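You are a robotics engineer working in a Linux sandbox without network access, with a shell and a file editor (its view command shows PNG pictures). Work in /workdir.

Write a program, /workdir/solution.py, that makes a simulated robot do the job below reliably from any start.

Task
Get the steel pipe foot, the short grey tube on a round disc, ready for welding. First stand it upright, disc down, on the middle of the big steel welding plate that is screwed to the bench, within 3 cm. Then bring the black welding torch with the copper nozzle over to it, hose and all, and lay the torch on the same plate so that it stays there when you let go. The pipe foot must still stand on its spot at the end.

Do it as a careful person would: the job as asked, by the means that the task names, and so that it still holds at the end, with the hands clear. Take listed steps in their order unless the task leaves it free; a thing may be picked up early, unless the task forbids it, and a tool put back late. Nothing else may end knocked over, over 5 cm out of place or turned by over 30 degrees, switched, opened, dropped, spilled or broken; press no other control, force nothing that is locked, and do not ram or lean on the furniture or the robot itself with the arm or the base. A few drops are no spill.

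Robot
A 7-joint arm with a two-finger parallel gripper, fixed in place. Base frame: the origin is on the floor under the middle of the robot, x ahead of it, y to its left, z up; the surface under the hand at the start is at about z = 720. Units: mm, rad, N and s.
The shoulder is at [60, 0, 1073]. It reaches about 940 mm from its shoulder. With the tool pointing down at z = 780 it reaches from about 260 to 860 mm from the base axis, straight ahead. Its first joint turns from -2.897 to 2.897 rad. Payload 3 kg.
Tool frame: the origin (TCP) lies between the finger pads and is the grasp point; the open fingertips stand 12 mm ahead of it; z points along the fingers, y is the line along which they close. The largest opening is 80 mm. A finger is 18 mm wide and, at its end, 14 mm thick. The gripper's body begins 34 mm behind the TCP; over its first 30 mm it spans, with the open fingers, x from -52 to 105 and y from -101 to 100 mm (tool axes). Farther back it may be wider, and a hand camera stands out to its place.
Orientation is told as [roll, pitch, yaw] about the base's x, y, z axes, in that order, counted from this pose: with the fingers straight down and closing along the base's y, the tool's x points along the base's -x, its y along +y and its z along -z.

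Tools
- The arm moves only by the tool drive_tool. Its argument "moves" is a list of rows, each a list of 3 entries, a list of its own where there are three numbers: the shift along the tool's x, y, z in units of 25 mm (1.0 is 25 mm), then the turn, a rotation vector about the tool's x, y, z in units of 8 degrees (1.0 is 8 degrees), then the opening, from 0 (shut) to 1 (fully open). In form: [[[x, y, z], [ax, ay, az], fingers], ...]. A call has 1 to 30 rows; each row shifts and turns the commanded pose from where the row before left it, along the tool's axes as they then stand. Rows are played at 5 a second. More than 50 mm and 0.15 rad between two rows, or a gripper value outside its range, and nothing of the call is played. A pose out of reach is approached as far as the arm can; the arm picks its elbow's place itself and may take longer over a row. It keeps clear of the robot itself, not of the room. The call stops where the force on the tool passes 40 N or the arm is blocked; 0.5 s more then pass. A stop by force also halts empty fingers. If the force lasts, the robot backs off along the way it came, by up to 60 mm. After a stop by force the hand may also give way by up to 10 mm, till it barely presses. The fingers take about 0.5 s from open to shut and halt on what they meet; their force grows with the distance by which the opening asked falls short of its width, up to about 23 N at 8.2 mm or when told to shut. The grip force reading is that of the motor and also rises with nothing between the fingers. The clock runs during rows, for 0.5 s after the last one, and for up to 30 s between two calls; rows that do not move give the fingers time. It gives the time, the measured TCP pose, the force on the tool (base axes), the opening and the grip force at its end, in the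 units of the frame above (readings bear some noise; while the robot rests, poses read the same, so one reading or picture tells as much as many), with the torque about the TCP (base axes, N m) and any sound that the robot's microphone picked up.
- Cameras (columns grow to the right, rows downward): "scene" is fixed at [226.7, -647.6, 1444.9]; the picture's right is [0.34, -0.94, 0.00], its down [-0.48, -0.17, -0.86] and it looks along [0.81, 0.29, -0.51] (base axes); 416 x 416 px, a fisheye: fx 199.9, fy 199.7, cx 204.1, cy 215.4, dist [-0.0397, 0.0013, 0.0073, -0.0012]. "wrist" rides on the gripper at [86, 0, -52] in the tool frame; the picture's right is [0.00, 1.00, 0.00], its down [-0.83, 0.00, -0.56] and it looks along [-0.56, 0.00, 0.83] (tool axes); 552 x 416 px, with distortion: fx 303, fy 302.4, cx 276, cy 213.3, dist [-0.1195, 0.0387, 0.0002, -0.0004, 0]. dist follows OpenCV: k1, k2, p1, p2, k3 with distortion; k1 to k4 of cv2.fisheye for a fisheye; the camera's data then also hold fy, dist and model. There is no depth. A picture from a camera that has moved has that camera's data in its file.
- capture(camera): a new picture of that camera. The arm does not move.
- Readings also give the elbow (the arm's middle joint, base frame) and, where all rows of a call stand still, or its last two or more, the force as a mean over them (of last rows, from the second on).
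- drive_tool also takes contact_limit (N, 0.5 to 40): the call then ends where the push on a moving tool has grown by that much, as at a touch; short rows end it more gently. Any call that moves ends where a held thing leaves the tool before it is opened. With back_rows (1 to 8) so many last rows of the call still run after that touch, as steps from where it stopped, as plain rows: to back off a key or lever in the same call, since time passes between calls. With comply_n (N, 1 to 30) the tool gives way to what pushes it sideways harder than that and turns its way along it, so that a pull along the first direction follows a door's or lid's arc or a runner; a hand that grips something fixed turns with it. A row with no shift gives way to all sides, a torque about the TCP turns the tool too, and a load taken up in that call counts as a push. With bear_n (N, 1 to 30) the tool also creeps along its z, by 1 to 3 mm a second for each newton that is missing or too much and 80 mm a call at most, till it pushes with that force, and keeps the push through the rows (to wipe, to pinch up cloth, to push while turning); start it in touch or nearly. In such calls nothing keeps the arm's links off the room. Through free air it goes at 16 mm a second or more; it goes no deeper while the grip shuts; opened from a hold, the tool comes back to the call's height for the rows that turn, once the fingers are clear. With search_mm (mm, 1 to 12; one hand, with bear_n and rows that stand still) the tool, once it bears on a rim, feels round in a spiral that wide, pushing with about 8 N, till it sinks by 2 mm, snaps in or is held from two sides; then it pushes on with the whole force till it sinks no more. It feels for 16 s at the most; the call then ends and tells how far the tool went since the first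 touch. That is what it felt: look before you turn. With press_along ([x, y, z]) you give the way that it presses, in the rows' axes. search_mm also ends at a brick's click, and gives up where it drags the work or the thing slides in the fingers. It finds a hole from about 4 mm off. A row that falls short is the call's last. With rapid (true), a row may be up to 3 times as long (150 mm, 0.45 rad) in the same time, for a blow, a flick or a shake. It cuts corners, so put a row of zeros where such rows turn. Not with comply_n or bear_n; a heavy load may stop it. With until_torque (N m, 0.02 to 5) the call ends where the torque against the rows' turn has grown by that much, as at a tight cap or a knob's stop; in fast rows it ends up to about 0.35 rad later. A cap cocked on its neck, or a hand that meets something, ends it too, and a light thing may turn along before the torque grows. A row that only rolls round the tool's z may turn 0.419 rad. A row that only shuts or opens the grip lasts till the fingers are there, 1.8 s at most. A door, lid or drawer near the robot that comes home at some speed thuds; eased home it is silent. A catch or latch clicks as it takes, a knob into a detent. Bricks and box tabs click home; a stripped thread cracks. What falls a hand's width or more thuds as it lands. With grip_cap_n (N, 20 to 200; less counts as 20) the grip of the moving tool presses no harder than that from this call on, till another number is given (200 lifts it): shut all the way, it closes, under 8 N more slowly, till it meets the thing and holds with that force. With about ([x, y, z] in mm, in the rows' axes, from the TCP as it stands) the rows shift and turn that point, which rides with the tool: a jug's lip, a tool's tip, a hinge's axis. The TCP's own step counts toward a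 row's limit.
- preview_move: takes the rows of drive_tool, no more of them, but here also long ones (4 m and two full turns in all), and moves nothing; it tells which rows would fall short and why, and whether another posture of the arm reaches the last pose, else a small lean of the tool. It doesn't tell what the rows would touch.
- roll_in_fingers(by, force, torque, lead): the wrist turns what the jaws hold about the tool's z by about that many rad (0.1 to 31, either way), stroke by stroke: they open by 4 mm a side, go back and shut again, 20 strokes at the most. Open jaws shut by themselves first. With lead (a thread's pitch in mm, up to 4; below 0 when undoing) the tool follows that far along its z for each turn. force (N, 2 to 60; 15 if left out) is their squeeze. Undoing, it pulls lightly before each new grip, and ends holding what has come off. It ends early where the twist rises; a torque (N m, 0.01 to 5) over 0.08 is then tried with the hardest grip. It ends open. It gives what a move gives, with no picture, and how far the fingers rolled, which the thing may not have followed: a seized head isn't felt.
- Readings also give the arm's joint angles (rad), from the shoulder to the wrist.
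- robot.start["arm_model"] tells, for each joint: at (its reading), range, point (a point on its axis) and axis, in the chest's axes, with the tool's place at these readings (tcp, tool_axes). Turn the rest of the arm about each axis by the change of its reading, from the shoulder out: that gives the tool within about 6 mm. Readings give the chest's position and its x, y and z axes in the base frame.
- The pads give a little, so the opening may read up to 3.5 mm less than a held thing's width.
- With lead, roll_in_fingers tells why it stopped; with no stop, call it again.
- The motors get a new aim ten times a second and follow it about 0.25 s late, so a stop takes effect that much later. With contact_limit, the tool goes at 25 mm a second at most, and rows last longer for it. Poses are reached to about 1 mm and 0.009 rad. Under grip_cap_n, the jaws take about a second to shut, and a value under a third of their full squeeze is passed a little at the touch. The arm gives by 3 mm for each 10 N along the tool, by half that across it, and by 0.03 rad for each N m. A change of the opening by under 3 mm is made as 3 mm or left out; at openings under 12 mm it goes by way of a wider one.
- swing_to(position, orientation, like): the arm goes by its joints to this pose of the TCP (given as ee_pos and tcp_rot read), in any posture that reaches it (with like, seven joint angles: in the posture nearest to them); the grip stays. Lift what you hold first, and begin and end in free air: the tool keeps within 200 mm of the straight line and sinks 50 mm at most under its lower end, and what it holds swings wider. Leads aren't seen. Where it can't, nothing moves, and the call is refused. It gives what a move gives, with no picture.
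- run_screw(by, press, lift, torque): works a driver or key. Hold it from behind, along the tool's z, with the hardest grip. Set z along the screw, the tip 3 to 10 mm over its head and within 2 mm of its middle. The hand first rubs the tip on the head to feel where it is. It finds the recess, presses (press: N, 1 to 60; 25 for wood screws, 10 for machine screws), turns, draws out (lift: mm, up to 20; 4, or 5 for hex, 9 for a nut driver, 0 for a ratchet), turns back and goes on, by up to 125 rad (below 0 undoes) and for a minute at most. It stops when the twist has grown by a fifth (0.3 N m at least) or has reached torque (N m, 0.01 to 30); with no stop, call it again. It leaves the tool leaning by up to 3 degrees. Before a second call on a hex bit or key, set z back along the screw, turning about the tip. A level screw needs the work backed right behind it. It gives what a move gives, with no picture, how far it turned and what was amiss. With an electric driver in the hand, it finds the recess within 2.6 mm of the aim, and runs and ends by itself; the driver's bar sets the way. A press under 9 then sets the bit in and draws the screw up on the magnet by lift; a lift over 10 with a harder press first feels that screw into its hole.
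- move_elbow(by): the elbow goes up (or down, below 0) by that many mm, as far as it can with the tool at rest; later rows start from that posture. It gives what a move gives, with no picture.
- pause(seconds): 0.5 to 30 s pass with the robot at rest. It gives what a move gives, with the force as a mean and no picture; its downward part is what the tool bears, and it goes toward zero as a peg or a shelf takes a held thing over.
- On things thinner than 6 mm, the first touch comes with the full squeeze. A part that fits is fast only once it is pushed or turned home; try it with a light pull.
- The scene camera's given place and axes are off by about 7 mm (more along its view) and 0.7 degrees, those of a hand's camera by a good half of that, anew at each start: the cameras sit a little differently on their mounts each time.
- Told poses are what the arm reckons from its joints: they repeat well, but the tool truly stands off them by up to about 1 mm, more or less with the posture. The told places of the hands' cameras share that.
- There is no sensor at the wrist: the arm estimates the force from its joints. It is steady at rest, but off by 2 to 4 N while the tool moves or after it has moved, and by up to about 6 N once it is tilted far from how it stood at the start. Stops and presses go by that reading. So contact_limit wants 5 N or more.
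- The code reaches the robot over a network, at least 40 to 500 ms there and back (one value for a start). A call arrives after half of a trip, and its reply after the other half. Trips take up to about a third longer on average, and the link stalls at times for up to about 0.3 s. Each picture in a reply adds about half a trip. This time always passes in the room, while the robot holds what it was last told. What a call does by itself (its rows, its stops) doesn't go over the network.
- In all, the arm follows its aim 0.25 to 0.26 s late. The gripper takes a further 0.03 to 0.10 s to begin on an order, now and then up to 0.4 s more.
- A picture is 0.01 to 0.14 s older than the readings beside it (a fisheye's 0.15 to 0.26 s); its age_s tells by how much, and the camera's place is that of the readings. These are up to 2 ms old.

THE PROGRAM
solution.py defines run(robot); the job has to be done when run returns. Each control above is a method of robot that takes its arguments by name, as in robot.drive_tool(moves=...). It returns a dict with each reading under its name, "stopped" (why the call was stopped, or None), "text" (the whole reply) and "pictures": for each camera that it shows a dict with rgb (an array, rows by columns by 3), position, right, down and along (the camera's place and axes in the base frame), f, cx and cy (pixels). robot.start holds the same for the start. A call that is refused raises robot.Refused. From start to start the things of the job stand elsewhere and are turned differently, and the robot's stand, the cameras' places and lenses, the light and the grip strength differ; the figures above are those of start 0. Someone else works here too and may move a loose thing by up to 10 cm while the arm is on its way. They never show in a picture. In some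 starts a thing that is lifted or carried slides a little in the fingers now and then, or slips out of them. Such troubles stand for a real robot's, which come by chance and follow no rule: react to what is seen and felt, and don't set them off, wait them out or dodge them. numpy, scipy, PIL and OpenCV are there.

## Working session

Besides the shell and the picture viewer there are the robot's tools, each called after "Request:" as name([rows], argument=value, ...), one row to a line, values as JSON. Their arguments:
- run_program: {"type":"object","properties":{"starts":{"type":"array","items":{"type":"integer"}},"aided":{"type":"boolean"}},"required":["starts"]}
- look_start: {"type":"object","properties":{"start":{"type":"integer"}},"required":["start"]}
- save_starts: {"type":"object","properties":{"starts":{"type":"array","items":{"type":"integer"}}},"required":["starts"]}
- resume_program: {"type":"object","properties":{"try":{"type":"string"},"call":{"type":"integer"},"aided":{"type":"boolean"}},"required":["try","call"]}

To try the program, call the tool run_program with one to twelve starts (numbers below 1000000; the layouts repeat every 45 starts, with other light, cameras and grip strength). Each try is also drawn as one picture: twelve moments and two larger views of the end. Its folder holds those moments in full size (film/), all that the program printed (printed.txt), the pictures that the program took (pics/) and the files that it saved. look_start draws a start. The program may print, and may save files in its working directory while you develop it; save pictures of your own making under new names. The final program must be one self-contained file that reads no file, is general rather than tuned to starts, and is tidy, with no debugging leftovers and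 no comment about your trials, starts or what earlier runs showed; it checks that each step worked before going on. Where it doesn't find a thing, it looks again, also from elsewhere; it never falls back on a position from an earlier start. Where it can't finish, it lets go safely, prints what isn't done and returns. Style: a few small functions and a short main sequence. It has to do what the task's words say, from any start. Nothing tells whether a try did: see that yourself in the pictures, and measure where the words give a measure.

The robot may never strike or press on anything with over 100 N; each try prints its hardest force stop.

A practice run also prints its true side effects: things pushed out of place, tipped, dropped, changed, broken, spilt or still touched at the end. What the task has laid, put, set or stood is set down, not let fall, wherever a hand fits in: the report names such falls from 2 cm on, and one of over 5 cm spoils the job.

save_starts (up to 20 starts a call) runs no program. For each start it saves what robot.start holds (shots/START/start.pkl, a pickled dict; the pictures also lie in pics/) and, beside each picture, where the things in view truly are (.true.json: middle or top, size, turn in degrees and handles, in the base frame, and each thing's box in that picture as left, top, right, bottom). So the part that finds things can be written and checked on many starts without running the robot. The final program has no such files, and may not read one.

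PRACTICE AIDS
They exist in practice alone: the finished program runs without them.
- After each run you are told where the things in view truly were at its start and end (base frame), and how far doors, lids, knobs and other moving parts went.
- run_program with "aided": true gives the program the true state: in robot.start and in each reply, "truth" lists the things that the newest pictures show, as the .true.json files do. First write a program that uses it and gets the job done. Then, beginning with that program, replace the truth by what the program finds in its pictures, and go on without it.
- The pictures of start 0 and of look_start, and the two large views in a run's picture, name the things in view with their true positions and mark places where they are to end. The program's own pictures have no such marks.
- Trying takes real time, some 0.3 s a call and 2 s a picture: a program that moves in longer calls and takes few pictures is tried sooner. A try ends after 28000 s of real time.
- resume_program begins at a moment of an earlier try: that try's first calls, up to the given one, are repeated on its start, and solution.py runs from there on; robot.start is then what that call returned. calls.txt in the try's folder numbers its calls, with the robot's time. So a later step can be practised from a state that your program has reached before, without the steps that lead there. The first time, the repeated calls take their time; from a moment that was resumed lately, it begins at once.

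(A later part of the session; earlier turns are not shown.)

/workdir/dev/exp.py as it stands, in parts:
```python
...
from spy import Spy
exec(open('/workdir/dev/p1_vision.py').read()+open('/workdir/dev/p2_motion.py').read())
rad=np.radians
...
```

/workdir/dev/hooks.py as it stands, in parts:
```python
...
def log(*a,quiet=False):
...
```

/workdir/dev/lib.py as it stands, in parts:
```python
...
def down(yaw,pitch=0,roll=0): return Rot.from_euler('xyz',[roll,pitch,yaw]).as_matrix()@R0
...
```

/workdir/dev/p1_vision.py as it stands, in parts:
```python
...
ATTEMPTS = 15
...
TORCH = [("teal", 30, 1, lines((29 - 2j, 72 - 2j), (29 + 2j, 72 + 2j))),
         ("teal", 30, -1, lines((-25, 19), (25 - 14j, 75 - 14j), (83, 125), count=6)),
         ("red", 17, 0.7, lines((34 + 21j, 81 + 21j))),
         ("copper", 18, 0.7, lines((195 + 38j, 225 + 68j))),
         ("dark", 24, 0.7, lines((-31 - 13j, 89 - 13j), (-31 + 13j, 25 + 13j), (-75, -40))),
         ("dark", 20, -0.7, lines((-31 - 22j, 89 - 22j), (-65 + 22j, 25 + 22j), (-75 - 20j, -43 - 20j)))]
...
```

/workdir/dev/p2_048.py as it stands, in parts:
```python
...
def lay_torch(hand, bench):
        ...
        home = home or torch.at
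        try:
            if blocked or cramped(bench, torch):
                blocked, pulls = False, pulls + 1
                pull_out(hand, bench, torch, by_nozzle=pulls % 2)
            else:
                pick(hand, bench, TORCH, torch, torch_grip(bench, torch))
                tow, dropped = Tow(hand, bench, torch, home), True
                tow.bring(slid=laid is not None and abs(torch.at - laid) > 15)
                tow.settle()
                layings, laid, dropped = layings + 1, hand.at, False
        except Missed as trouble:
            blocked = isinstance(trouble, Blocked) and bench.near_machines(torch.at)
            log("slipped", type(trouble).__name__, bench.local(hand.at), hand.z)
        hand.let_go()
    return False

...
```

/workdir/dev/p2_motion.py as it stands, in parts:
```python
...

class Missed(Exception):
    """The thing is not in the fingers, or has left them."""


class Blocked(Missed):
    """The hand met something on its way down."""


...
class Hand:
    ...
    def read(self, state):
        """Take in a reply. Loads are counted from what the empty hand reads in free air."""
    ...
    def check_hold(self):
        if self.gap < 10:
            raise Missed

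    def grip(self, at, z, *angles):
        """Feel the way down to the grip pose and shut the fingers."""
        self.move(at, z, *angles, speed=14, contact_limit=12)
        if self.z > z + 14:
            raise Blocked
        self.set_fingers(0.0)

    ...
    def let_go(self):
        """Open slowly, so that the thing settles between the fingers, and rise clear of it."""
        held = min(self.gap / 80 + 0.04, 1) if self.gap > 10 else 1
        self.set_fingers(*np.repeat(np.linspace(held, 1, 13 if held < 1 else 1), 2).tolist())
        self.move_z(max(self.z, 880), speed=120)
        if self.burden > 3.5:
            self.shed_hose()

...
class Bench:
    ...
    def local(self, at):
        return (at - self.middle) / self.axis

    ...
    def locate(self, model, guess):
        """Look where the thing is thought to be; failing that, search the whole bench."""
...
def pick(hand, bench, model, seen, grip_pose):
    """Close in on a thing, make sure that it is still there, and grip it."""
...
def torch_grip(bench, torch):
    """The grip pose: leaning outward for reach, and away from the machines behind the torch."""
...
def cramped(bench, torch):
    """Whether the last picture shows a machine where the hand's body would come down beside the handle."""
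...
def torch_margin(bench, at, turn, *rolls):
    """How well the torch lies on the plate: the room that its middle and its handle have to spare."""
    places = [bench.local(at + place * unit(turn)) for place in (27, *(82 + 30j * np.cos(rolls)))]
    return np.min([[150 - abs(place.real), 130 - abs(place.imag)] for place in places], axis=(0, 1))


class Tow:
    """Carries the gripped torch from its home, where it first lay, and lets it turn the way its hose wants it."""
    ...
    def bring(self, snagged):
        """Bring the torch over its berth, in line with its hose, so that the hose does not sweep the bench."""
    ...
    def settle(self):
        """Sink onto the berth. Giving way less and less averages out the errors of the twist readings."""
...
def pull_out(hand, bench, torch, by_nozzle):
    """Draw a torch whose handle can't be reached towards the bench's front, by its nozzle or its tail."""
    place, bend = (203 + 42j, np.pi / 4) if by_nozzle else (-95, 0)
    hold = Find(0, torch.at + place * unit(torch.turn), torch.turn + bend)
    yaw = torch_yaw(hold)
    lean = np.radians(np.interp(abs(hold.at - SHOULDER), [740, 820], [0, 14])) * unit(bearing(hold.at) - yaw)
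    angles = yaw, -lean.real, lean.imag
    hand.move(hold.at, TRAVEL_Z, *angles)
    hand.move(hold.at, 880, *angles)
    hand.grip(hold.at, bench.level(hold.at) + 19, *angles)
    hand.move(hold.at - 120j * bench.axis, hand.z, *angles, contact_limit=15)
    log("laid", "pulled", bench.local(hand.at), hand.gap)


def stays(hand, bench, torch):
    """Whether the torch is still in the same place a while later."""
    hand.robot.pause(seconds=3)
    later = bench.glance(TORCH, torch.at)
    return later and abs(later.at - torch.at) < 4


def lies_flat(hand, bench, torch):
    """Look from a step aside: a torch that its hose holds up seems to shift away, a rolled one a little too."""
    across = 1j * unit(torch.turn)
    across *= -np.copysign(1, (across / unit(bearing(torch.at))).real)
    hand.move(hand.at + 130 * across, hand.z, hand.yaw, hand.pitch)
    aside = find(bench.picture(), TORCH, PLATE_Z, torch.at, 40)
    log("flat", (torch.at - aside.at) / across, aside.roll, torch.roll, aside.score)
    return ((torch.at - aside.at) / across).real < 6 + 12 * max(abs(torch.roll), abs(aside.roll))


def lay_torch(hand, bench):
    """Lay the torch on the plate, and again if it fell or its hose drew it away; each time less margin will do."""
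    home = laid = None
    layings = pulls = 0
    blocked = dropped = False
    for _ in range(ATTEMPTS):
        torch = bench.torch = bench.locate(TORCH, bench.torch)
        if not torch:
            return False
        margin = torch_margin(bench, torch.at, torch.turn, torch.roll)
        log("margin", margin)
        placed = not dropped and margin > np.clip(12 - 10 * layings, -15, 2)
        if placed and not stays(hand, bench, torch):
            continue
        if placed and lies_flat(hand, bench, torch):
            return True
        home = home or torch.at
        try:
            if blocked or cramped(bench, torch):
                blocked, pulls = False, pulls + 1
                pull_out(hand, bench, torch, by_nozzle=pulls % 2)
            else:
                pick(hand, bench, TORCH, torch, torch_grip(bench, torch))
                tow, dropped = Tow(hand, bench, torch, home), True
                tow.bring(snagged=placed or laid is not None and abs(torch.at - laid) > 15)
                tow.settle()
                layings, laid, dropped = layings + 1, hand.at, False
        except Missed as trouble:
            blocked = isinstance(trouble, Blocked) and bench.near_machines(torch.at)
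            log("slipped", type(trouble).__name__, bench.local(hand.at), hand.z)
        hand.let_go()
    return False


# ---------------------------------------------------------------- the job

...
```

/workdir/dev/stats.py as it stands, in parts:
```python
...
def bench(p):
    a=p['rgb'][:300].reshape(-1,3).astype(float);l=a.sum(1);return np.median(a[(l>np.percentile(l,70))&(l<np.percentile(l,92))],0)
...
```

```bash
cd /workdir/dev; grep "RESULT" /workdir/runs/051_start311/log.txt | grep -v "plate\|clamp\|glance foot" | cut -c1-150 | head -30; grep -n "" /workdir/runs/051_start311/log.txt | sed -n 24,44p | cut -c1-220
```

```text
RESULT glance torch s2.21 err(9,-9)6
RESULT margin -1.7 [grip (187,-55) z763 t31 tilt18 centre (138,-119) foot (-3,-3) tilt0]
RESULT cover 0.00
RESULT glance torch 0 s1.02 err(33,12)-4
RESULT glance torch 12 s1.04 err(12,11)-9
RESULT glance torch 24 s1.10 err(-5,5)-7
RESULT glance torch 36 s1.06 err(-18,-1)-5
RESULT slipped Missed (170,-60) 802 [grip (187,-55) z763 t31 tilt18 centre (138,-119) foot (-3,-3) tilt0]
RESULT glance torch s2.35 err(4,-12)3
RESULT margin -3.0 [grip (187,-55) z763 t31 tilt18 centre (138,-119) foot (-3,-3) tilt0]
RESULT cover 0.00
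RESULT glance torch 0 s0.98 err(32,15)-8
RESULT glance torch 12 s1.06 err(14,11)-9
RESULT glance torch 24 s1.08 err(-7,5)-7
RESULT glance torch 36 s1.06 err(-15,1)-8
RESULT slipped Missed (171,-55) 804 [grip (187,-55) z763 t31 tilt18 centre (138,-119) foot (-3,-3) tilt0]
RESULT glance torch s2.30 err(3,-12)3
RESULT margin -4.4 [grip (187,-55) z763 t31 tilt18 centre (138,-119) foot (-3,-3) tilt0]
RESULT cover 0.00
RESULT glance torch 0 s0.95 err(33,15)-8
RESULT glance torch 12 s0.98 err(12,13)-10
RESULT glance torch 24 s1.03 err(-8,6)-7
RESULT glance torch 36 s1.04 err(-21,2)-8
RESULT slipped Missed (173,-54) 804 [grip (187,-55) z763 t31 tilt18 centre (138,-119) foot (-3,-3) tilt0]
RESULT glance torch s2.29 err(5,-12)3
RESULT margin -2.3 [grip (187,-55) z763 t31 tilt18 centre (138,-119) foot (-3,-3) tilt0]
RESULT cover 0.00
RESULT glance torch 0 s1.00 err(32,15)-9
RESULT glance torch 12 s1.05 err(13,11)-9
RESULT glance torch 24 s1.08 err(-7,5)-7
24:258s  drive_tool [633, 504, 880] [0, 5, 172] F [0.0, 3.3, -0.2] M [-0.41, -0.05, -0.11] g 80.0 q 0.8,0.9,-0.1,1.3,0.0,0.9,-2.3  el 1216   | T [618, 500, 778] -14.0 18 F [547, 665, 759] 0
25:260s  drive_tool [521, 483, 970] [0, 18, 172] F [0.5, 2.9, 1.8] M [-0.37, 0.05, -0.09] g 80.0 q 1.1,0.4,-0.3,1.9,-0.2,0.7,-2.0  el 1333   | T [618, 500, 778] -14.0 18 F [547, 665, 759] 0
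26:RESULT glance torch s2.35 err(4,-12)3
27:RESULT margin -3.0 [grip (187,-55) z763 t31 tilt18 centre (138,-119) foot (-3,-3) tilt0]
28:RESULT cover 0.00
29:262s  drive_tool [630, 508, 899] [0, 5, 169] F [-0.4, 2.5, 2.2] M [-0.31, -0.06, 0.0] g 80.0 q 0.8,0.9,-0.2,1.2,0.1,1.0,-2.2  el 1218   | T [618, 500, 778] -14.0 18 F [547, 665, 759] 0
30:266s  drive_tool [638, 507, 804] [0, 5, 169] F [1.6, 3.8, 1.6] M [-0.54, 0.13, -0.06] g 80.0 q 0.8,1.0,-0.1,1.2,0.1,0.9,-2.2  el 1167   | T [618, 500, 778] -14.0 18 F [547, 665, 759] 0
31:RESULT glance torch 0 s0.98 err(32,15)-8
32:RESULT glance torch 12 s1.06 err(14,11)-9
33:RESULT glance torch 24 s1.08 err(-7,5)-7
34:RESULT glance torch 36 s1.06 err(-15,1)-8
35:RESULT slipped Missed (171,-55) 804 [grip (187,-55) z763 t31 tilt18 centre (138,-119) foot (-3,-3) tilt0]
36:269s  drive_tool [637, 507, 804] [0, 5, 169] F [1.6, 3.8, 1.7] M [-0.54, 0.11, -0.08] g 80.0 q 0.8,1.0,-0.1,1.2,0.1,0.9,-2.2  el 1167   | T [618, 500, 778] -14.0 18 F [547, 665, 759] 0
37:270s  drive_tool [638, 507, 879] [0, 5, 169] F [1.4, 2.5, -2.2] M [-0.33, 0.19, -0.01] g 80.0 q 0.8,0.9,-0.2,1.2,0.1,1.0,-2.2  el 1206   | T [618, 500, 778] -14.0 18 F [547, 665, 759] 0
38:272s  drive_tool [527, 489, 971] [0, 18, 169] F [0.6, 0.9, 1.4] M [-0.26, 0.08, 0.0] g 80.0 q 1.1,0.4,-0.3,1.8,-0.2,0.8,-1.9  el 1327   | T [618, 500, 778] -14.0 18 F [547, 665, 759] 0
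39:RESULT glance torch s2.30 err(3,-12)3
40:RESULT margin -4.4 [grip (187,-55) z763 t31 tilt18 centre (138,-119) foot (-3,-3) tilt0]
41:RESULT cover 0.00
42:274s  drive_tool [631, 508, 899] [0, 5, 169] F [-0.6, 1.7, 0.3] M [-0.27, 0.03, 0.02] g 80.0 q 0.8,0.9,-0.1,1.2,0.1,1.0,-2.2  el 1219   | T [618, 500, 778] -14.0 18 F [547, 665, 759] 0
43:278s  drive_tool [640, 506, 804] [0, 5, 169] F [-0.4, 1.7, 1.0] M [-0.19, -0.11, -0.02] g 80.0 q 0.8,1.0,-0.2,1.2,0.1,0.9,-2.2  el 1165   | T [618, 500, 778] -14.0 18 F [547, 665, 759] 0
44:RESULT glance torch 0 s0.95 err(33,15)-8
```

```bash
cd /workdir/runs; for d in 03[5-9]_start* 04[0-7]_start*; do s=${d#*start}; [ -f $d/log.txt ] && grep -H -B3 -A3 'RESULT glance torch 36' $d/log.txt | grep "RESULT" | sed 's/.log.txt.RESULT//;s/glance torch//;s/centre.*//' | awk '{ $1=(NR==1?$1:""); printf "%s;", $0} END {if (NR) print ""}' | cut -c1-330; done; echo; grep -c "slipped Blocked" 04[0-7]_start*/log.txt | grep -v ":0"; grep -c "laid pulled" 04[0-7]_start*/log.txt | grep -v ":0"
```

```text
041_start8 0 s1.50 err(-12,31)-9; 12 s1.71 err(-15,25)-11; 24 s1.83 err(-1,18)-14; 36 s1.84 err(5,7)-9;

040_start16/log.txt:1
040_start16/log.txt:1
042_start21/log.txt:1
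045_start201/log.txt:1
```

```bash
cd /workdir/dev; python3 - <<'E'
s=open('p2_motion.py').read()
s=s.replace("snagged=placed or laid","slid=laid").replace("snagged","slid")
a=s.index("def lay_torch");b=s.index("# ---------------------------------------------------------------- the job")
s=s[:a]+'''def lay_torch(hand, bench):
    """Lay the torch on the plate, and again if it fell or its hose drew it away; each time less margin will do."""
    home = laid = missed = None
    layings = pulls = 0
    dropped = False
    for _ in range(ATTEMPTS):
        torch = bench.torch = bench.locate(TORCH, bench.torch)
        if not torch:
            return False
        margin = torch_margin(bench, torch.at, torch.turn, torch.roll)
        log("margin", margin)
        placed = not dropped and margin > np.clip(12 - 10 * layings, -15, 2)
        if placed and not stays(hand, bench, torch):
            continue
        if placed and lies_flat(hand, bench, torch):
            return True
        home = home or torch.at
        with suppress(Missed):
            if placed or (missed and abs(torch.at - missed) < 10) or cramped(bench, torch):
                missed, pulls = None, pulls + 1
                pull_out(hand, bench, torch, by_nozzle=pulls % 2)
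            else:
                missed = torch.at
                pick(hand, bench, TORCH, torch, torch_grip(bench, torch))
                tow, missed, dropped = Tow(hand, bench, torch, home), None, True
                tow.bring(slid=laid is not None and abs(torch.at - laid) > 15)
                tow.settle()
                layings, laid, dropped = layings + 1, hand.at, False
        log("slipped" if dropped or missed else "glance", bench.local(hand.at), hand.z)
        hand.let_go()
    return False


'''+s[b:]
s=s.replace('''class Missed(Exception):
    """The thing is not in the fingers, or has left them."""


class Blocked(Missed):
    """The hand met something on its way down."""
''','''class Missed(Exception):
    """The hand did not get hold of the thing, or has lost it."""
''').replace("raise Blocked","raise Missed")
s=s.replace('''"""Draw a torch whose handle can't be reached towards the bench's front, by its nozzle or its tail."""''','''"""Draw a torch that is hemmed in or hung up towards the bench's front, by its nozzle or its tail."""''')
open('p2_motion.py','w').write(s)
E
grep -n Blocked p2_motion.py; sed -i 's/^    name=a\[1\] if a\[0\]==.glance. else a\[0\]/    name=str(a[1]) if a[0]=="glance" else a[0]/' hooks.py; ./build
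```

```text
(no output)
```

Request:
resume_program(try="048_start311", call=147, aided=true)

```text
start 311: the program ran to its end; ended at 392 s after 95 calls; force stops 0; side effects: none; picture: runs/052_start311/film.png
truly, at the start (base frame, mm): steel pipe foot middle [414.0, 361.0, 747.0], turned -136.0 degrees; welding plate top [537.0, 665.0, 732.0], turned -45.0 degrees; welding torch middle [715.0, 261.0, 735.0], turned -2.0 degrees
truly, at the end (base frame, mm): steel pipe foot middle [547.0, 665.0, 759.0], turned -121.0 degrees; welding plate top [537.0, 665.0, 732.0], turned -45.0 degrees; welding torch middle [565.0, 512.0, 747.0], turned -16.0 degrees
truly, parts that move: torch trigger slides from 0 (shut) to 5 (open) mm: -0 at the start, -0 to -0 on the way, -0 at the end; drive wheel turns from 0 (shut) to 360 (open) degrees: 0 at the start, 0 to 0 on the way, 0 at the end
Done: the pipe foot stands on the plate's middle and the torch lies beside it.
```

```bash
cd /workdir/dev; grep "RESULT" /workdir/runs/052_start311/log.txt | grep -v "plate\|clamp\|glance foot" | cut -c1-150 | head -40; grep -B7 -A1 "laid pulled" /workdir/runs/052_start311/log.txt | cut -c1-220
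```

```text
RESULT glance torch s2.22 err(9,-9)6
RESULT margin -0.97 [grip (187,-55) z763 t31 tilt18 centre (138,-119) foot (-3,-3) tilt0]
RESULT cover 0.00
RESULT glance torch 0 s1.01 err(34,12)-4
RESULT glance torch 12 s1.09 err(13,11)-9
RESULT glance torch 24 s1.12 err(-4,2)-3
RESULT glance torch 36 s1.07 err(-17,-1)-5
RESULT slipped (170,-60) 803 [grip (187,-55) z763 t31 tilt18 centre (138,-119) foot (-3,-3) tilt0]
RESULT glance torch s2.33 err(4,-12)3
RESULT margin -2.3 [grip (187,-55) z763 t31 tilt18 centre (138,-119) foot (-3,-3) tilt0]
RESULT laid pulled (30,-320) 16.2 [grip (178,-163) z730 t32 tilt4 centre (131,-228) foot (-3,-3) tilt0]
RESULT glance (30,-320) 738
RESULT glance torch s2.54 err(1,-6)1
RESULT glance torch s2.66 err(-2,0)1
RESULT margin -113 [grip (234,-159) z720 t46 tilt0 centre (202,-233) foot (-3,-3) tilt0]
RESULT cover 0.00
RESULT glance torch 0 s2.04 err(-3,-2)1
RESULT easy False 3.4 30
RESULT laid (159,-44) 759 t 25 0.28 0.00 33.9 [grip (162,-40) z732 t25 tilt0 centre (105,-98) foot (-3,-3) tilt0]
RESULT glance (159,-44) 759
RESULT glance torch s2.69 err(4,-2)-1
RESULT margin 9.4 [grip (171,-36) z732 t29 tilt0 centre (118,-98) foot (-3,-3) tilt0]
RESULT glance torch s2.73 err(4,-2)-1
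RESULT flat (-1,-0) 0.00 0.00 2.6
RESULT END [grip (171,-36) z732 t29 tilt0 centre (118,-98) foot (-3,-3) tilt0]
RESULT rag (6,8) 200x200 a4
RESULT margin -2.3 [grip (187,-55) z763 t31 tilt18 centre (138,-119) foot (-3,-3) tilt0]
266s  drive_tool [435, 504, 979] [0, 0, 34] F [1.3, 2.2, -0.6] M [-0.26, -0.04, 0.01] g 80.0 q 1.2,0.3,-0.3,1.9,0.1,1.0,0.3  el 1343   | T [618, 500, 778] -14.0 18 F [547, 665, 759] 0
267s  drive_tool [435, 503, 880] [0, 0, 34] F [-0.7, 2.4, -0.4] M [-0.4, -0.07, -0.04] g 80.0 q 1.2,0.5,-0.2,1.9,0.2,0.7,0.2  el 1313   | T [618, 500, 778] -14.0 18 F [547, 665, 759] 0
274s  drive_tool [436, 504, 796] [0, 0, 34] F [0.5, 2.6, -0.4] M [-0.4, 0.09, 0.06] g 80.0 q 1.1,0.7,-0.2,1.9,0.2,0.6,0.2  el 1272   | T [618, 500, 778] -14.0 18 F [547, 665, 759] 0
279s  drive_tool [436, 504, 737] [0, 0, 34] F [-0.1, 2.1, 1.4] M [-0.38, -0.04, 0.08] g 80.0 q 1.1,0.8,-0.2,1.8,0.3,0.5,0.2  el 1237   | T [618, 500, 778] -14.0 18 F [547, 665, 759] 0
280s  drive_tool [437, 503, 738] [0, 0, 34] F [3.4, 0.2, 0.8] M [-0.31, 0.06, -0.26] g 16.9 q 1.1,0.8,-0.2,1.8,0.3,0.5,0.2  el 1237   | T [616, 503, 779] -16.0 18 F [547, 665, 759] 0
285s  drive_tool [351, 419, 738] [0, 0, 34] F [4.5, 2.1, -0.5] M [-0.25, 0.05, -0.1] g 16.2 q 1.2,0.6,-0.2,2.3,0.3,0.3,0.1  el 1291   | T [536, 430, 745] -13.0 4 F [547, 665, 759] 0
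RESULT laid pulled (30,-320) 16.2 [grip (178,-163) z730 t32 tilt4 centre (131,-228) foot (-3,-3) tilt0]
RESULT glance (30,-320) 738
```

View /workdir/runs/052_start311/film.png

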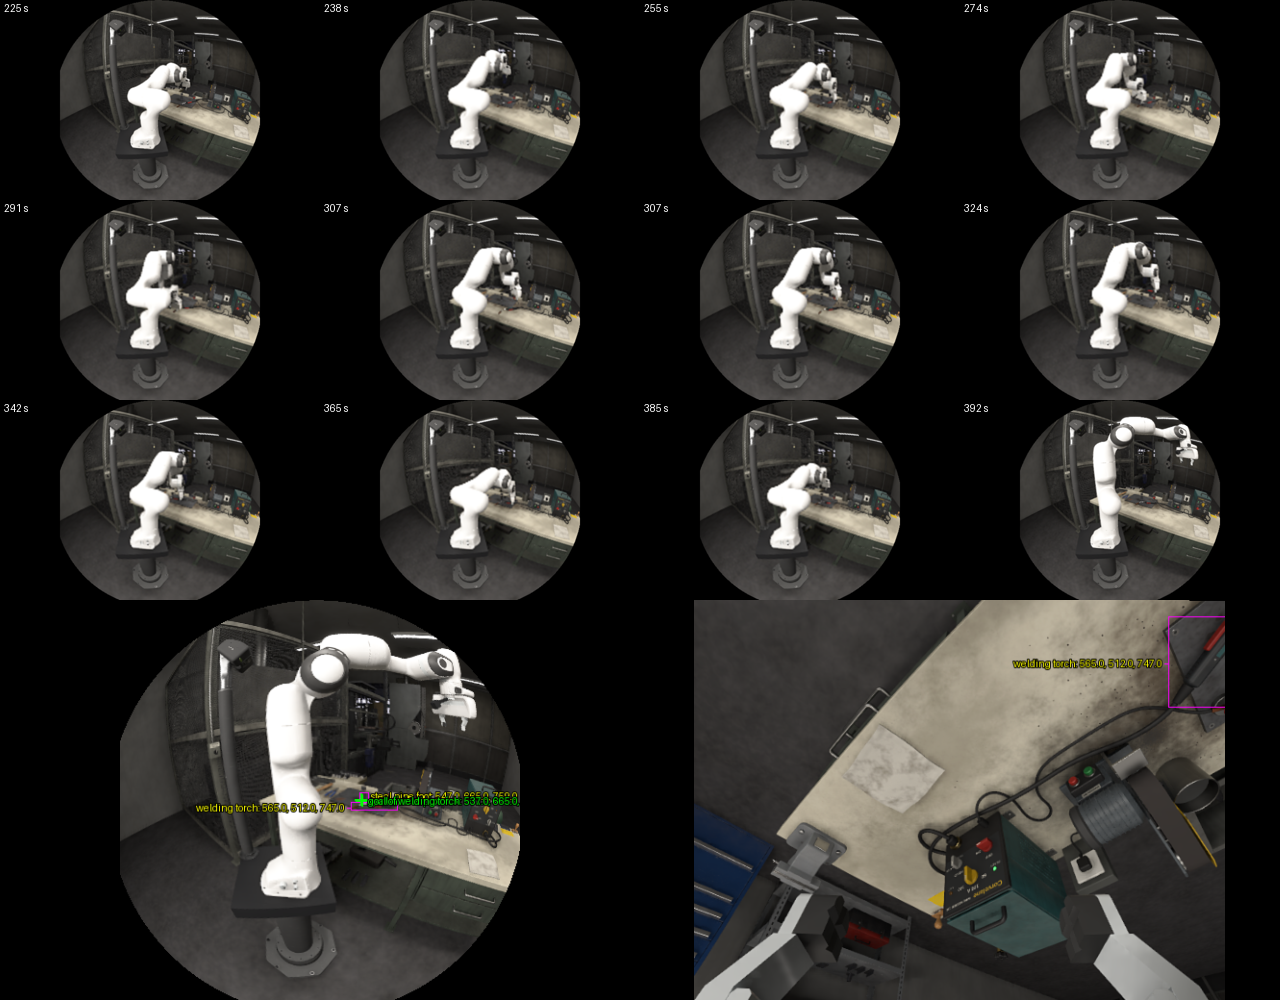

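```bash
cd /workdir/dev; ./build; python3 - <<'E'
s=open('/workdir/solution.py').read()
s=s.replace("    layings = pulls = 0\n","    layings, pulls = 2, 0\n")
s=s.replace("        if placed and lies_flat(hand, bench, torch):\n            return True\n","        if placed and lies_flat(hand, bench, torch):\n            return True\n        return False\n")
open('/workdir/solution.py','w').write(s)
E
```

```text
(no output)
```

Request:
resume_program(try="048_start311", call=147, aided=true)

```text
start 311: the program ran to its end; ended at 263 s after 23 calls; force stops 0; side effects: none; picture: runs/053_start311/film.png
truly, at the start (base frame, mm): steel pipe foot middle [414.0, 361.0, 747.0], turned -136.0 degrees; welding plate top [537.0, 665.0, 732.0], turned -45.0 degrees; welding torch middle [715.0, 261.0, 735.0], turned -2.0 degrees
truly, at the end (base frame, mm): steel pipe foot middle [547.0, 665.0, 759.0], turned -121.0 degrees; welding plate top [537.0, 665.0, 732.0], turned -45.0 degrees; welding torch middle [565.0, 483.0, 766.0], turned -14.0 degrees
truly, parts that move: torch trigger slides from 0 (shut) to 5 (open) mm: -0 at the start, -0 to -0 on the way, -0 at the end; drive wheel turns from 0 (shut) to 360 (open) degrees: 0 at the start, 0 to 0 on the way, 0 at the end
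Not done: the pipe foot was stood on the plate, but the torch does not lie there.
```

```bash
cd /workdir/dev; grep "RESULT flat\|RESULT margin" /workdir/runs/053_start311/log.txt | cut -c1-150; ./build
```

```text
RESULT margin -2.4 [grip (187,-55) z763 t31 tilt18 centre (138,-119) foot (-3,-3) tilt0]
RESULT flat (17,-1) -0.35 0.00 2.5
```

Request:
run_program(starts=[42,29,10,28,38,17,34,21,16,8,41,3], aided=true)

```text
start 42: the program ran to its end; ended at 237 s after 141 calls; force stops 0; side effects: none; picture: runs/054_start42/film.png
truly, at the start (base frame, mm): steel pipe foot middle [455.0, 262.0, 747.0], turned -39.0 degrees; welding plate top [650.0, 340.0, 732.0], turned -90.0 degrees; welding torch middle [546.0, -304.0, 735.0], turned -25.0 degrees; pliers middle [652.0, 577.0, 728.0], turned 5.0 degrees
truly, at the end (base frame, mm): steel pipe foot middle [655.0, 340.0, 759.0], turned -43.0 degrees; welding plate top [650.0, 340.0, 732.0], turned -90.0 degrees; welding torch middle [619.0, 189.0, 780.0], turned 128.0 degrees
truly, parts that move: drive wheel turns from 0 (shut) to 360 (open) degrees: 0 at the start, 0 to 0 on the way, 0 at the end; torch trigger slides from 0 (shut) to 5 (open) mm: -0 at the start, -0 to -0 on the way, -0 at the end; welder power switch turns from 0 (shut) to 90 (open) degrees: 90 at the start, 90 to 90 on the way, 90 at the end; bench grinder stop button slides from 0 (shut) to 5 (open) mm: -0 at the start, -0 to -0 on the way, -0 at the end; bench grinder start button slides from 0 (shut) to 5 (open) mm: -0 at the start, -0 to -0 on the way, -0 at the end; spool lid turns from 0 (shut) to 100 (open) degrees: -0 at the start, -0 to -0 on the way, -0 at the end; trigger mode switch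 turns from 0 (shut) to 90 (open) degrees: 0 at the start, 0 to 0 on the way, 0 at the end; upper bench drawer slides from 0 (shut) to 360 (open) mm: 0 at the start, 0 to 0 on the way, 0 at the end
Done: the pipe foot stands on the plate's middle and the torch lies beside it.

start 29: the program ran to its end; ended at 129 s after 79 calls; force stops 0; side effects: none; picture: runs/054_start29/film.png
truly, at the start (base frame, mm): steel pipe foot middle [394.0, 196.0, 747.0], turned -177.0 degrees; welding plate top [502.0, 629.0, 732.0], turned -45.0 degrees; welding torch middle [775.0, 45.0, 757.0], turned 82.0 degrees; torch hose middle [728.0, 86.0, 742.0]
truly, at the end (base frame, mm): steel pipe foot middle [513.0, 625.0, 759.0], turned -152.0 degrees; welding plate top [502.0, 629.0, 732.0], turned -45.0 degrees; welding torch middle [529.0, 557.0, 775.0], turned -168.0 degrees
truly, parts that move: torch trigger slides from 0 (shut) to 5 (open) mm: -0 at the start, -0 to -0 on the way, -0 at the end; drive wheel turns from 0 (shut) to 360 (open) degrees: 0 at the start, 0 to 0 on the way, 0 at the end; bench grinder stop button slides from 0 (shut) to 5 (open) mm: -0 at the start, -0 to -0 on the way, -0 at the end; bench grinder start button slides from 0 (shut) to 5 (open) mm: -0 at the start, -0 to -0 on the way, -0 at the end
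Done: the pipe foot stands on the plate's middle and the torch lies beside it.

start 10: the program ran to its end; ended at 124 s after 74 calls; force stops 0; side effects: none; picture: runs/054_start10/film.png
truly, at the start (base frame, mm): steel pipe foot middle [499.0, 356.0, 747.0], turned 125.0 degrees; welding plate top [502.0, 629.0, 732.0], turned -45.0 degrees; welding torch middle [724.0, 140.0, 735.0], turned 93.0 degrees; torch hose middle [728.0, -3.0, 753.0]; torch trigger middle [714.0, 160.0, 735.0], slid to -0.0 (shut 0.0, open 5.0)
truly, at the end (base frame, mm): steel pipe foot middle [515.0, 629.0, 759.0], turned 140.0 degrees; welding plate top [502.0, 629.0, 732.0], turned -45.0 degrees; welding torch middle [577.0, 498.0, 770.0], turned 169.0 degrees
truly, parts that move: torch trigger slides from 0 (shut) to 5 (open) mm: -0 at the start, -0 to -0 on the way, -0 at the end; drive wheel turns from 0 (shut) to 360 (open) degrees: 0 at the start, 0 to 0 on the way, 0 at the end; bench grinder start button slides from 0 (shut) to 5 (open) mm: -0 at the start, -0 to -0 on the way, -0 at the end; bench grinder stop button slides from 0 (shut) to 5 (open) mm: -0 at the start, -0 to -0 on the way, -0 at the end
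Done: the pipe foot stands on the plate's middle and the torch lies beside it.

start 28: the program ran to its end; ended at 120 s after 75 calls; force stops 0; side effects: none; picture: runs/054_start28/film.png
truly, at the start (base frame, mm): steel pipe foot middle [261.0, 405.0, 747.0], turned 31.0 degrees; welding plate top [466.0, 665.0, 732.0], turned -45.0 degrees; welding torch middle [704.0, 230.0, 735.0], turned 109.0 degrees; torch trigger middle [689.0, 247.0, 735.0], slid to -0.0 (shut 0.0, open 5.0); earth magnet middle [653.0, 617.0, 755.0], turned -70.0 degrees; drive wheel middle [824.0, 449.0, 850.0], turned to 0.0 degrees (shut 0.0, open 360.0)
truly, at the end (base frame, mm): steel pipe foot middle [478.0, 661.0, 759.0], turned 26.0 degrees; welding plate top [466.0, 665.0, 732.0], turned -45.0 degrees; welding torch middle [503.0, 521.0, 742.0], turned 31.0 degrees
truly, parts that move: torch trigger slides from 0 (shut) to 5 (open) mm: -0 at the start, -0 to -0 on the way, -0 at the end; drive wheel turns from 0 (shut) to 360 (open) degrees: 0 at the start, 0 to 0 on the way, 0 at the end; bench grinder start button slides from 0 (shut) to 5 (open) mm: -0 at the start, -0 to -0 on the way, -0 at the end; bench grinder stop button slides from 0 (shut) to 5 (open) mm: -0 at the start, -0 to -0 on the way, -0 at the end
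Done: the pipe foot stands on the plate's middle and the torch lies beside it.

start 38: the program ran to its end; ended at 261 s after 120 calls; force stops 0; side effects: none; picture: runs/054_start38/film.png
truly, at the start (base frame, mm): steel pipe foot middle [482.0, 347.0, 747.0], turned -36.0 degrees; welding plate top [502.0, 700.0, 732.0], turned -45.0 degrees; welding torch middle [786.0, 317.0, 734.0], turned 119.0 degrees
truly, at the end (base frame, mm): steel pipe foot middle [510.0, 701.0, 759.0], turned -53.0 degrees; welding plate top [502.0, 700.0, 732.0], turned -45.0 degrees; welding torch middle [565.0, 546.0, 742.0], turned 86.0 degrees
truly, parts that move: drive wheel turns from 0 (shut) to 360 (open) degrees: 0 at the start, 0 to 0 on the way, 0 at the end; bench grinder start button slides from 0 (shut) to 5 (open) mm: -0 at the start, -0 to -0 on the way, -0 at the end; torch trigger slides from 0 (shut) to 5 (open) mm: -0 at the start, -0 to -0 on the way, -0 at the end; bench grinder stop button slides from 0 (shut) to 5 (open) mm: -0 at the start, -0 to -0 on the way, -0 at the end; spool lid turns from 0 (shut) to 100 (open) degrees: -0 at the start, -0 to -0 on the way, -0 at the end
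Done: the pipe foot stands on the plate's middle and the torch lies beside it.

start 17: the program ran to its end; ended at 233 s after 134 calls; force stops 0; side effects: none; picture: runs/054_start17/film.png
truly, at the start (base frame, mm): steel pipe foot middle [268.0, 302.0, 747.0], turned 34.0 degrees; welding plate top [467.0, 594.0, 732.0], turned -45.0 degrees; welding torch middle [647.0, 236.0, 735.0], turned 112.0 degrees; torch trigger middle [631.0, 252.0, 736.0], slid to -0.0 (shut 0.0, open 5.0); earth magnet middle [654.0, 546.0, 755.0], turned -70.0 degrees; drive wheel middle [824.0, 378.0, 850.0], turned to 0.0 degrees (shut 0.0, open 360.0)
truly, at the end (base frame, mm): steel pipe foot middle [480.0, 593.0, 759.0], turned 46.0 degrees; welding plate top [467.0, 594.0, 732.0], turned -45.0 degrees; welding torch middle [516.0, 397.0, 745.0], turned 35.0 degrees
truly, parts that move: torch trigger slides from 0 (shut) to 5 (open) mm: -0 at the start, -0 to -0 on the way, -0 at the end; drive wheel turns from 0 (shut) to 360 (open) degrees: 0 at the start, 0 to 0 on the way, 0 at the end; bench grinder start button slides from 0 (shut) to 5 (open) mm: -0 at the start, -0 to -0 on the way, -0 at the end; bench grinder stop button slides from 0 (shut) to 5 (open) mm: -0 at the start, -0 to -0 on the way, -0 at the end
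Done: the pipe foot stands on the plate's middle and the torch lies beside it.

start 34: the program ran to its end; ended at 131 s after 74 calls; force stops 0; side effects: none; picture: runs/054_start34/film.png
truly, at the start (base frame, mm): steel pipe foot middle [484.0, 380.0, 747.0], turned 56.0 degrees; welding plate top [467.0, 665.0, 732.0], turned -45.0 degrees; welding torch middle [616.0, 159.0, 735.0], turned 65.0 degrees
truly, at the end (base frame, mm): steel pipe foot middle [471.0, 667.0, 759.0], turned 73.0 degrees; welding plate top [467.0, 665.0, 732.0], turned -45.0 degrees; welding torch middle [501.0, 493.0, 744.0], turned 22.0 degrees
truly, parts that move: drive wheel turns from 0 (shut) to 360 (open) degrees: 0 at the start, 0 to 0 on the way, 0 at the end; torch trigger slides from 0 (shut) to 5 (open) mm: -0 at the start, -0 to -0 on the way, -0 at the end; bench grinder start button slides from 0 (shut) to 5 (open) mm: -0 at the start, -0 to -0 on the way, -0 at the end; bench grinder stop button slides from 0 (shut) to 5 (open) mm: -0 at the start, -0 to -0 on the way, -0 at the end
Done: the pipe foot stands on the plate's middle and the torch lies beside it.

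start 21: the program ran to its end; ended at 198 s after 111 calls; force stops 0; side effects: none; picture: runs/054_start21/film.png
truly, at the start (base frame, mm): steel pipe foot middle [308.0, 247.0, 747.0], turned -119.0 degrees; welding plate top [467.0, 594.0, 732.0], turned -45.0 degrees; welding torch middle [745.0, 227.0, 744.0], turned -30.0 degrees
truly, at the end (base frame, mm): steel pipe foot middle [473.0, 596.0, 759.0], turned -109.0 degrees; welding plate top [467.0, 594.0, 732.0], turned -45.0 degrees; welding torch middle [476.0, 447.0, 747.0], turned -24.0 degrees
truly, parts that move: drive wheel turns from 0 (shut) to 360 (open) degrees: 0 at the start, 0 to 0 on the way, 0 at the end; welder power switch turns from 0 (shut) to 90 (open) degrees: 90 at the start, 90 to 90 on the way, 90 at the end; current dial turns from -60 (shut) to 60 (open) degrees: 0 at the start, 0 to 0 on the way, 0 at the end; torch trigger slides from 0 (shut) to 5 (open) mm: -0 at the start, -0 to -0 on the way, -0 at the end; bench grinder start button slides from 0 (shut) to 5 (open) mm: -0 at the start, -0 to -0 on the way, -0 at the end; bench grinder stop button slides from 0 (shut) to 5 (open) mm: -0 at the start, -0 to -0 on the way, -0 at the end; trigger mode switch turns from 0 (shut) to 90 (open) degrees: 0 at the start, 0 to 0 on the way, 0 at the end; spool lid turns from 0 (shut) to 100 (open) degrees: -0 at the start, -0 to -0 on the way, -0 at the end
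Done: the pipe foot stands on the plate's middle and the torch lies beside it.

start 16: the program ran to its end; ended at 202 s after 103 calls; force stops 0; side effects: none; picture: runs/054_start16/film.png
truly, at the start (base frame, mm): steel pipe foot middle [493.0, 354.0, 747.0], turned 33.0 degrees; welding plate top [537.0, 665.0, 732.0], turned -45.0 degrees; welding torch middle [702.0, 79.0, 735.0], turned 51.0 degrees
truly, at the end (base frame, mm): steel pipe foot middle [545.0, 663.0, 759.0], turned 58.0 degrees; welding plate top [537.0, 665.0, 732.0], turned -45.0 degrees; welding torch middle [560.0, 506.0, 747.0], turned -15.0 degrees
truly, parts that move: drive wheel turns from 0 (shut) to 360 (open) degrees: 0 at the start, 0 to 0 on the way, 0 at the end; torch trigger slides from 0 (shut) to 5 (open) mm: -0 at the start, -0 to -0 on the way, -0 at the end; bench grinder start button slides from 0 (shut) to 5 (open) mm: -0 at the start, -0 to -0 on the way, -0 at the end; bench grinder stop button slides from 0 (shut) to 5 (open) mm: -0 at the start, -0 to -0 on the way, -0 at the end; upper bench drawer slides from 0 (shut) to 360 (open) mm: 0 at the start, 0 to 0 on the way, 0 at the end
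Done: the pipe foot stands on the plate's middle and the torch lies beside it.

start 8: the program ran to its end; ended at 229 s after 151 calls; force stops 0; side effects: none; picture: runs/054_start8/film.png
truly, at the start (base frame, mm): steel pipe foot middle [487.0, 304.0, 747.0], turned -25.0 degrees; welding plate top [466.0, 594.0, 732.0], turned -45.0 degrees; welding torch middle [774.0, 28.0, 735.0], turned 61.0 degrees; torch trigger middle [776.0, 50.0, 735.0], slid to -0.0 (shut 0.0, open 5.0)
truly, at the end (base frame, mm): steel pipe foot middle [481.0, 592.0, 759.0], turned -4.0 degrees; welding plate top [466.0, 594.0, 732.0], turned -45.0 degrees; welding torch middle [505.0, 413.0, 747.0], turned 8.0 degrees
truly, parts that move: torch trigger slides from 0 (shut) to 5 (open) mm: -0 at the start, -0 to -0 on the way, -0 at the end; drive wheel turns from 0 (shut) to 360 (open) degrees: 0 at the start, 0 to 0 on the way, 0 at the end; bench grinder stop button slides from 0 (shut) to 5 (open) mm: -0 at the start, -0 to -0 on the way, -0 at the end; welder power switch turns from 0 (shut) to 90 (open) degrees: 90 at the start, 90 to 90 on the way, 90 at the end; bench grinder start button slides from 0 (shut) to 5 (open) mm: -0 at the start, -0 to -0 on the way, -0 at the end; spool lid turns from 0 (shut) to 100 (open) degrees: -0 at the start, -0 to -0 on the way, -0 at the end; upper bench drawer slides from 0 (shut) to 360 (open) mm: 0 at the start, 0 to 0 on the way, 0 at the end
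Done: the pipe foot stands on the plate's middle and the torch lies beside it.

start 41: the program ran to its end; ended at 210 s after 135 calls; force stops 0; side effects: none; picture: runs/054_start41/film.png
truly, at the start (base frame, mm): steel pipe foot middle [414.0, 361.0, 747.0], turned -136.0 degrees; welding plate top [537.0, 665.0, 732.0], turned -45.0 degrees; welding torch middle [715.0, 261.0, 735.0], turned -2.0 degrees
truly, at the end (base frame, mm): steel pipe foot middle [544.0, 666.0, 759.0], turned -127.0 degrees; welding plate top [537.0, 665.0, 732.0], turned -45.0 degrees; welding torch middle [570.0, 516.0, 747.0], turned -17.0 degrees
truly, parts that move: torch trigger slides from 0 (shut) to 5 (open) mm: -0 at the start, -0 to -0 on the way, -0 at the end; drive wheel turns from 0 (shut) to 360 (open) degrees: 0 at the start, 0 to 0 on the way, 0 at the end; welder power switch turns from 0 (shut) to 90 (open) degrees: 90 at the start, 90 to 90 on the way, 90 at the end; bench grinder start button slides from 0 (shut) to 5 (open) mm: -0 at the start, -0 to -0 on the way, -0 at the end; bench grinder stop button slides from 0 (shut) to 5 (open) mm: -0 at the start, -0 to -0 on the way, -0 at the end; current dial turns from -60 (shut) to 60 (open) degrees: 0 at the start, 0 to 0 on the way, 0 at the end
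Done: the pipe foot stands on the plate's middle and the torch lies beside it.

start 3: the program ran to its end; ended at 120 s after 73 calls; force stops 0; side effects: none; picture: runs/054_start3/film.png
truly, at the start (base frame, mm): steel pipe foot middle [382.0, 307.0, 747.0], turned -110.0 degrees; welding plate top [502.0, 629.0, 732.0], turned -45.0 degrees; welding torch middle [737.0, 286.0, 735.0], turned 136.0 degrees
truly, at the end (base frame, mm): steel pipe foot middle [510.0, 632.0, 759.0], turned -100.0 degrees; welding plate top [502.0, 629.0, 732.0], turned -45.0 degrees; welding torch middle [538.0, 471.0, 745.0], turned 66.0 degrees
truly, parts that move: torch trigger slides from 0 (shut) to 5 (open) mm: -0 at the start, -0 to -0 on the way, -0 at the end; drive wheel turns from 0 (shut) to 360 (open) degrees: 0 at the start, 0 to 0 on the way, 0 at the end; bench grinder start button slides from 0 (shut) to 5 (open) mm: -0 at the start, -0 to -0 on the way, -0 at the end; bench grinder stop button slides from 0 (shut) to 5 (open) mm: -0 at the start, -0 to -0 on the way, -0 at the end
Done: the pipe foot stands on the plate's middle and the torch lies beside it.
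```

```bash
cd /workdir/dev; N=30 ./res 42 29 10 28 38 17 34 21 16 8 41 3 | sed 's/cover [0-9.]*;//g'
```

```text
== 42: [grip (639,-33) z720 t65];easy True 4.1 151;laid (55,-117) 761 t -167 2.8 0.01 33.9;margin -16.7 [grip (102,-108) z739 t-156 tilt64 centre (166,-65)];easy False 1.6 -121;laid (80,-110) 749 t -143 0.20 -0.31 29.9;margin 4.0;flat (-9,-1) 0.52 0.96 1.8;END [grip (90,-99) z739 t-142 tilt63 centre (141,-41)];rag (-9,7) a5; el1235
== 29: [grip (530,-185) z727 t127 tilt32];easy True 2.4 159;laid (23,-123) 745 t -122 1.4 0.00 38.8;margin 37.5;flat (-3,0) 0.52 0.96 1.8;END [grip (36,-117) z740 t-123 tilt44 centre (60,-42)];rag (-29,22) a-11; el1149
== 10: [grip (432,-168) z720 t134];easy True 2.7 155;laid (75,-117) 752 t -138 2.0 0.04 34.0;margin 17.2;flat (3,1) 0.52 0.52 1.8;END [grip (86,-113) z739 t-146 tilt33 centre (136,-50)];rag (-26,6) a1; el1168
== 28: [grip (384,-143) z720 t154];easy True 4.8 132;laid (99,-4) 758 t 76 -0.18 0.20 34.0;margin 35.9;flat (5,2) -0.35 -0.35 2.5;END [grip (110,-5) z737 t76 tilt20 centre (118,-86)];rag (4,-5) a5; el1131
== 38: [grip (381,-88) z721 t164 tilt5];slipped (372,-110) 771 [grip (381,-88) z721 t164 tilt5 centre (462,-80)];[grip (381,-88) z721 t164 tilt5];laid pulled (586,-217) 16.8 [grip (379,-211) z721 t166 tilt3 centre (460,-200)];[grip (379,-208) z722 t166 tilt9];easy True 3.1 155;laid (66,-33) 755 t 130 2.0 -0.08 33.9;margin 2.7;flat (8,2) -0.35 -0.35 1.8;END [grip (73,-35) z737 t131 tilt21 centre (143,-74)];rag (-77,54) a-25; el1034
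== 17: [grip (288,-133) z722 t157 tilt2];easy True 0.57 106;laid (141,-25) 763 t 72 3.9 -0.22 33.8;laid (147,-33) 761 t 72 0.71 0.14 33.8;laid (154,-43) 761 t 72 -0.00 0.18 33.8;margin -33.6 [grip (171,-46) z750 t82 tilt17 centre (189,-126)];easy True 1.3 81;laid (138,-33) 746 t 76 -0.21 0.20 33.8;margin -7.8 [grip (149,-34) z739 t80 tilt13 centre (164,-115)];flat (0,0) -0.35 -0.35 2.5;END [grip (149,-34) z739 t80 tilt13 centre (164,-115)];rag (3,7) a3; el1193
== 34: [grip (399,-201) z720 t110];easy True 2.8 109;laid (141,-24) 755 t 65 2.2 -0.01 33.8;margin 15.3;flat (1,0) -0.35 -0.35 2.5;END [grip (139,-26) z739 t67 tilt15 centre (136,-108)];rag (-35,17) a-4; el1161
== 21: [grip (511,-24) z726 t15 tilt3];laid pulled (339,-245) 0.00 [grip (518,-35) z726 t21 tilt5 centre (457,-90)];[grip (518,-35) z726 t21 tilt5];easy False 2.9 27;laid (162,-48) 750 t 21 -0.71 -0.07 33.9;margin 8.2;flat (2,-1) 0.00 0.00 2.5;END [grip (161,-53) t21 centre (100,-108)];rag (-52,14) a-14; el1136
== 16: [grip (484,-236) z720 t96];easy False 4.1 52;laid (158,-39) 749 t 30 1.4 -0.09 33.8;margin 5.2;flat (1,-1) 0.00 0.00 2.6;END [grip (170,-42) t30 centre (119,-106)];rag (28,15) a0; el1122
== 8: [grip (559,-128) z721 t106 tilt1];easy False 4.8 85;laid (150,-21) 752 t 58 2.5 0.08 34.0;margin 1.1;easy False 1.4 58;laid (145,-29) 754 t 66 1.1 -0.06 34.0;margin -1.0 [grip (169,-32) t53 centre (146,-110)];flat (-0,1) 0.00 0.00 2.5;END [grip (169,-32) t53 centre (146,-110)];rag (-40,3) a8; el1161
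== 41: [grip (438,-97) z721 t43 tilt1];easy False 8.8 22;laid (160,-41) 759 t 26 2.0 -0.07 33.9;margin -1.9 [grip (177,-33) t28 centre (124,-96)];easy False 1.6 38;laid (159,-36) 753 t 31 1.7 -0.13 33.9;margin 2.2;flat (-0,-0) 0.00 0.00 2.6;END [grip (172,-30) t28 centre (119,-92)];rag (-1,2) a4; el1093
== 3: [grip (323,-117) z720 t-179];easy True 3.0 168;laid (70,-34) 749 t 113 0.53 -0.07 33.9;margin 20.5;flat (-0,1) 0.00 0.00 2.5;END [grip (72,-36) z734 t111 tilt7 centre (127,-96)];rag (5,11) a4; el1150
```

```bash
cd /workdir/dev; python3 - <<'E'
s=open('p2_motion.py').read()
s=s.replace("real < 6 + 12 * max","real < 7 + 12 * max")
s=s.replace("    home = laid = missed = None\n","    home = laid = missed = None  # where it first lay, where it was laid last, where a grip has just failed\n")
s=s.replace('''    """Look from a step aside: a torch that its hose holds up seems to shift away, a rolled one a little too."""''','''    """Look from a step aside: a torch that its hose holds up seems to shift; one that is only rolled, much less."""''')
open('p2_motion.py','w').write(s)
E
./final; cp ../solution.py final_055.py; awk 'length>120' ../solution.py; python3 -m pyflakes ../solution.py 2>&1 | head; sed -n '/^def pull_out/,/^# ----.*the job/p' ../solution.py
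```

```text
1
650 ../solution.py
python3.13: No module named pyflakes
def pull_out(hand, bench, torch, by_nozzle):
    """Draw a torch that is hemmed in or hung up towards the bench's front, by its nozzle or its tail."""
    place, bend = (203 + 42j, np.pi / 4) if by_nozzle else (-95, 0)
    hold = Find(0, torch.at + place * unit(torch.turn), torch.turn + bend)
    yaw = torch_yaw(hold)
    lean = np.radians(np.interp(abs(hold.at - SHOULDER), [740, 820], [0, 14])) * unit(bearing(hold.at) - yaw)
    angles = yaw, -lean.real, lean.imag
    hand.move(hold.at, TRAVEL_Z, *angles)
    hand.move(hold.at, 880, *angles)
    hand.grip(hold.at, bench.level(hold.at) + 19, *angles)
    hand.move(hold.at - 120j * bench.axis, hand.z, *angles, contact_limit=15)


def stays(hand, bench, torch):
    """Whether the torch is still in the same place a while later."""
    hand.robot.pause(seconds=3)
    later = bench.glance(TORCH, torch.at)
    return later and abs(later.at - torch.at) < 4


def lies_flat(hand, bench, torch):
    """Look from a step aside: a torch that its hose holds up seems to shift; one that is only rolled, much less."""
    across = 1j * unit(torch.turn)
    across *= -np.copysign(1, (across / unit(bearing(torch.at))).real)
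    hand.move(hand.at + 130 * across, hand.z, hand.yaw, hand.pitch)
    aside = find(bench.picture(), TORCH, PLATE_Z, torch.at, 40)
    return ((torch.at - aside.at) / across).real < 7 + 12 * max(abs(torch.roll), abs(aside.roll))


def lay_torch(hand, bench):
    """Lay the torch on the plate, and again if it fell or its hose drew it away; each time less margin will do."""
    home = laid = missed = None  # where it first lay, where it was laid last, where a grip has just failed
    layings = pulls = 0
    dropped = False
    for _ in range(ATTEMPTS):
        torch = bench.torch = bench.locate(TORCH, bench.torch)
        if not torch:
            return False
        margin = torch_margin(bench, torch.at, torch.turn, torch.roll)
        placed = not dropped and margin > np.clip(12 - 10 * layings, -15, 2)
        if placed and not stays(hand, bench, torch):
            continue
        if placed and lies_flat(hand, bench, torch):
            return True
        home = home or torch.at
        with suppress(Missed):
            if placed or (missed and abs(torch.at - missed) < 10) or cramped(bench, torch):
                missed, pulls = None, pulls + 1
                pull_out(hand, bench, torch, by_nozzle=pulls % 2)
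            else:
                missed = torch.at
                pick(hand, bench, TORCH, torch, torch_grip(bench, torch))
                tow, missed, dropped = Tow(hand, bench, torch, home), None, True
                tow.bring(slid=laid is not None and abs(torch.at - laid) > 15)
                tow.settle()
                layings, laid, dropped = layings + 1, hand.at, False
        hand.let_go()
    return False


# ---------------------------------------------------------------- the job
```

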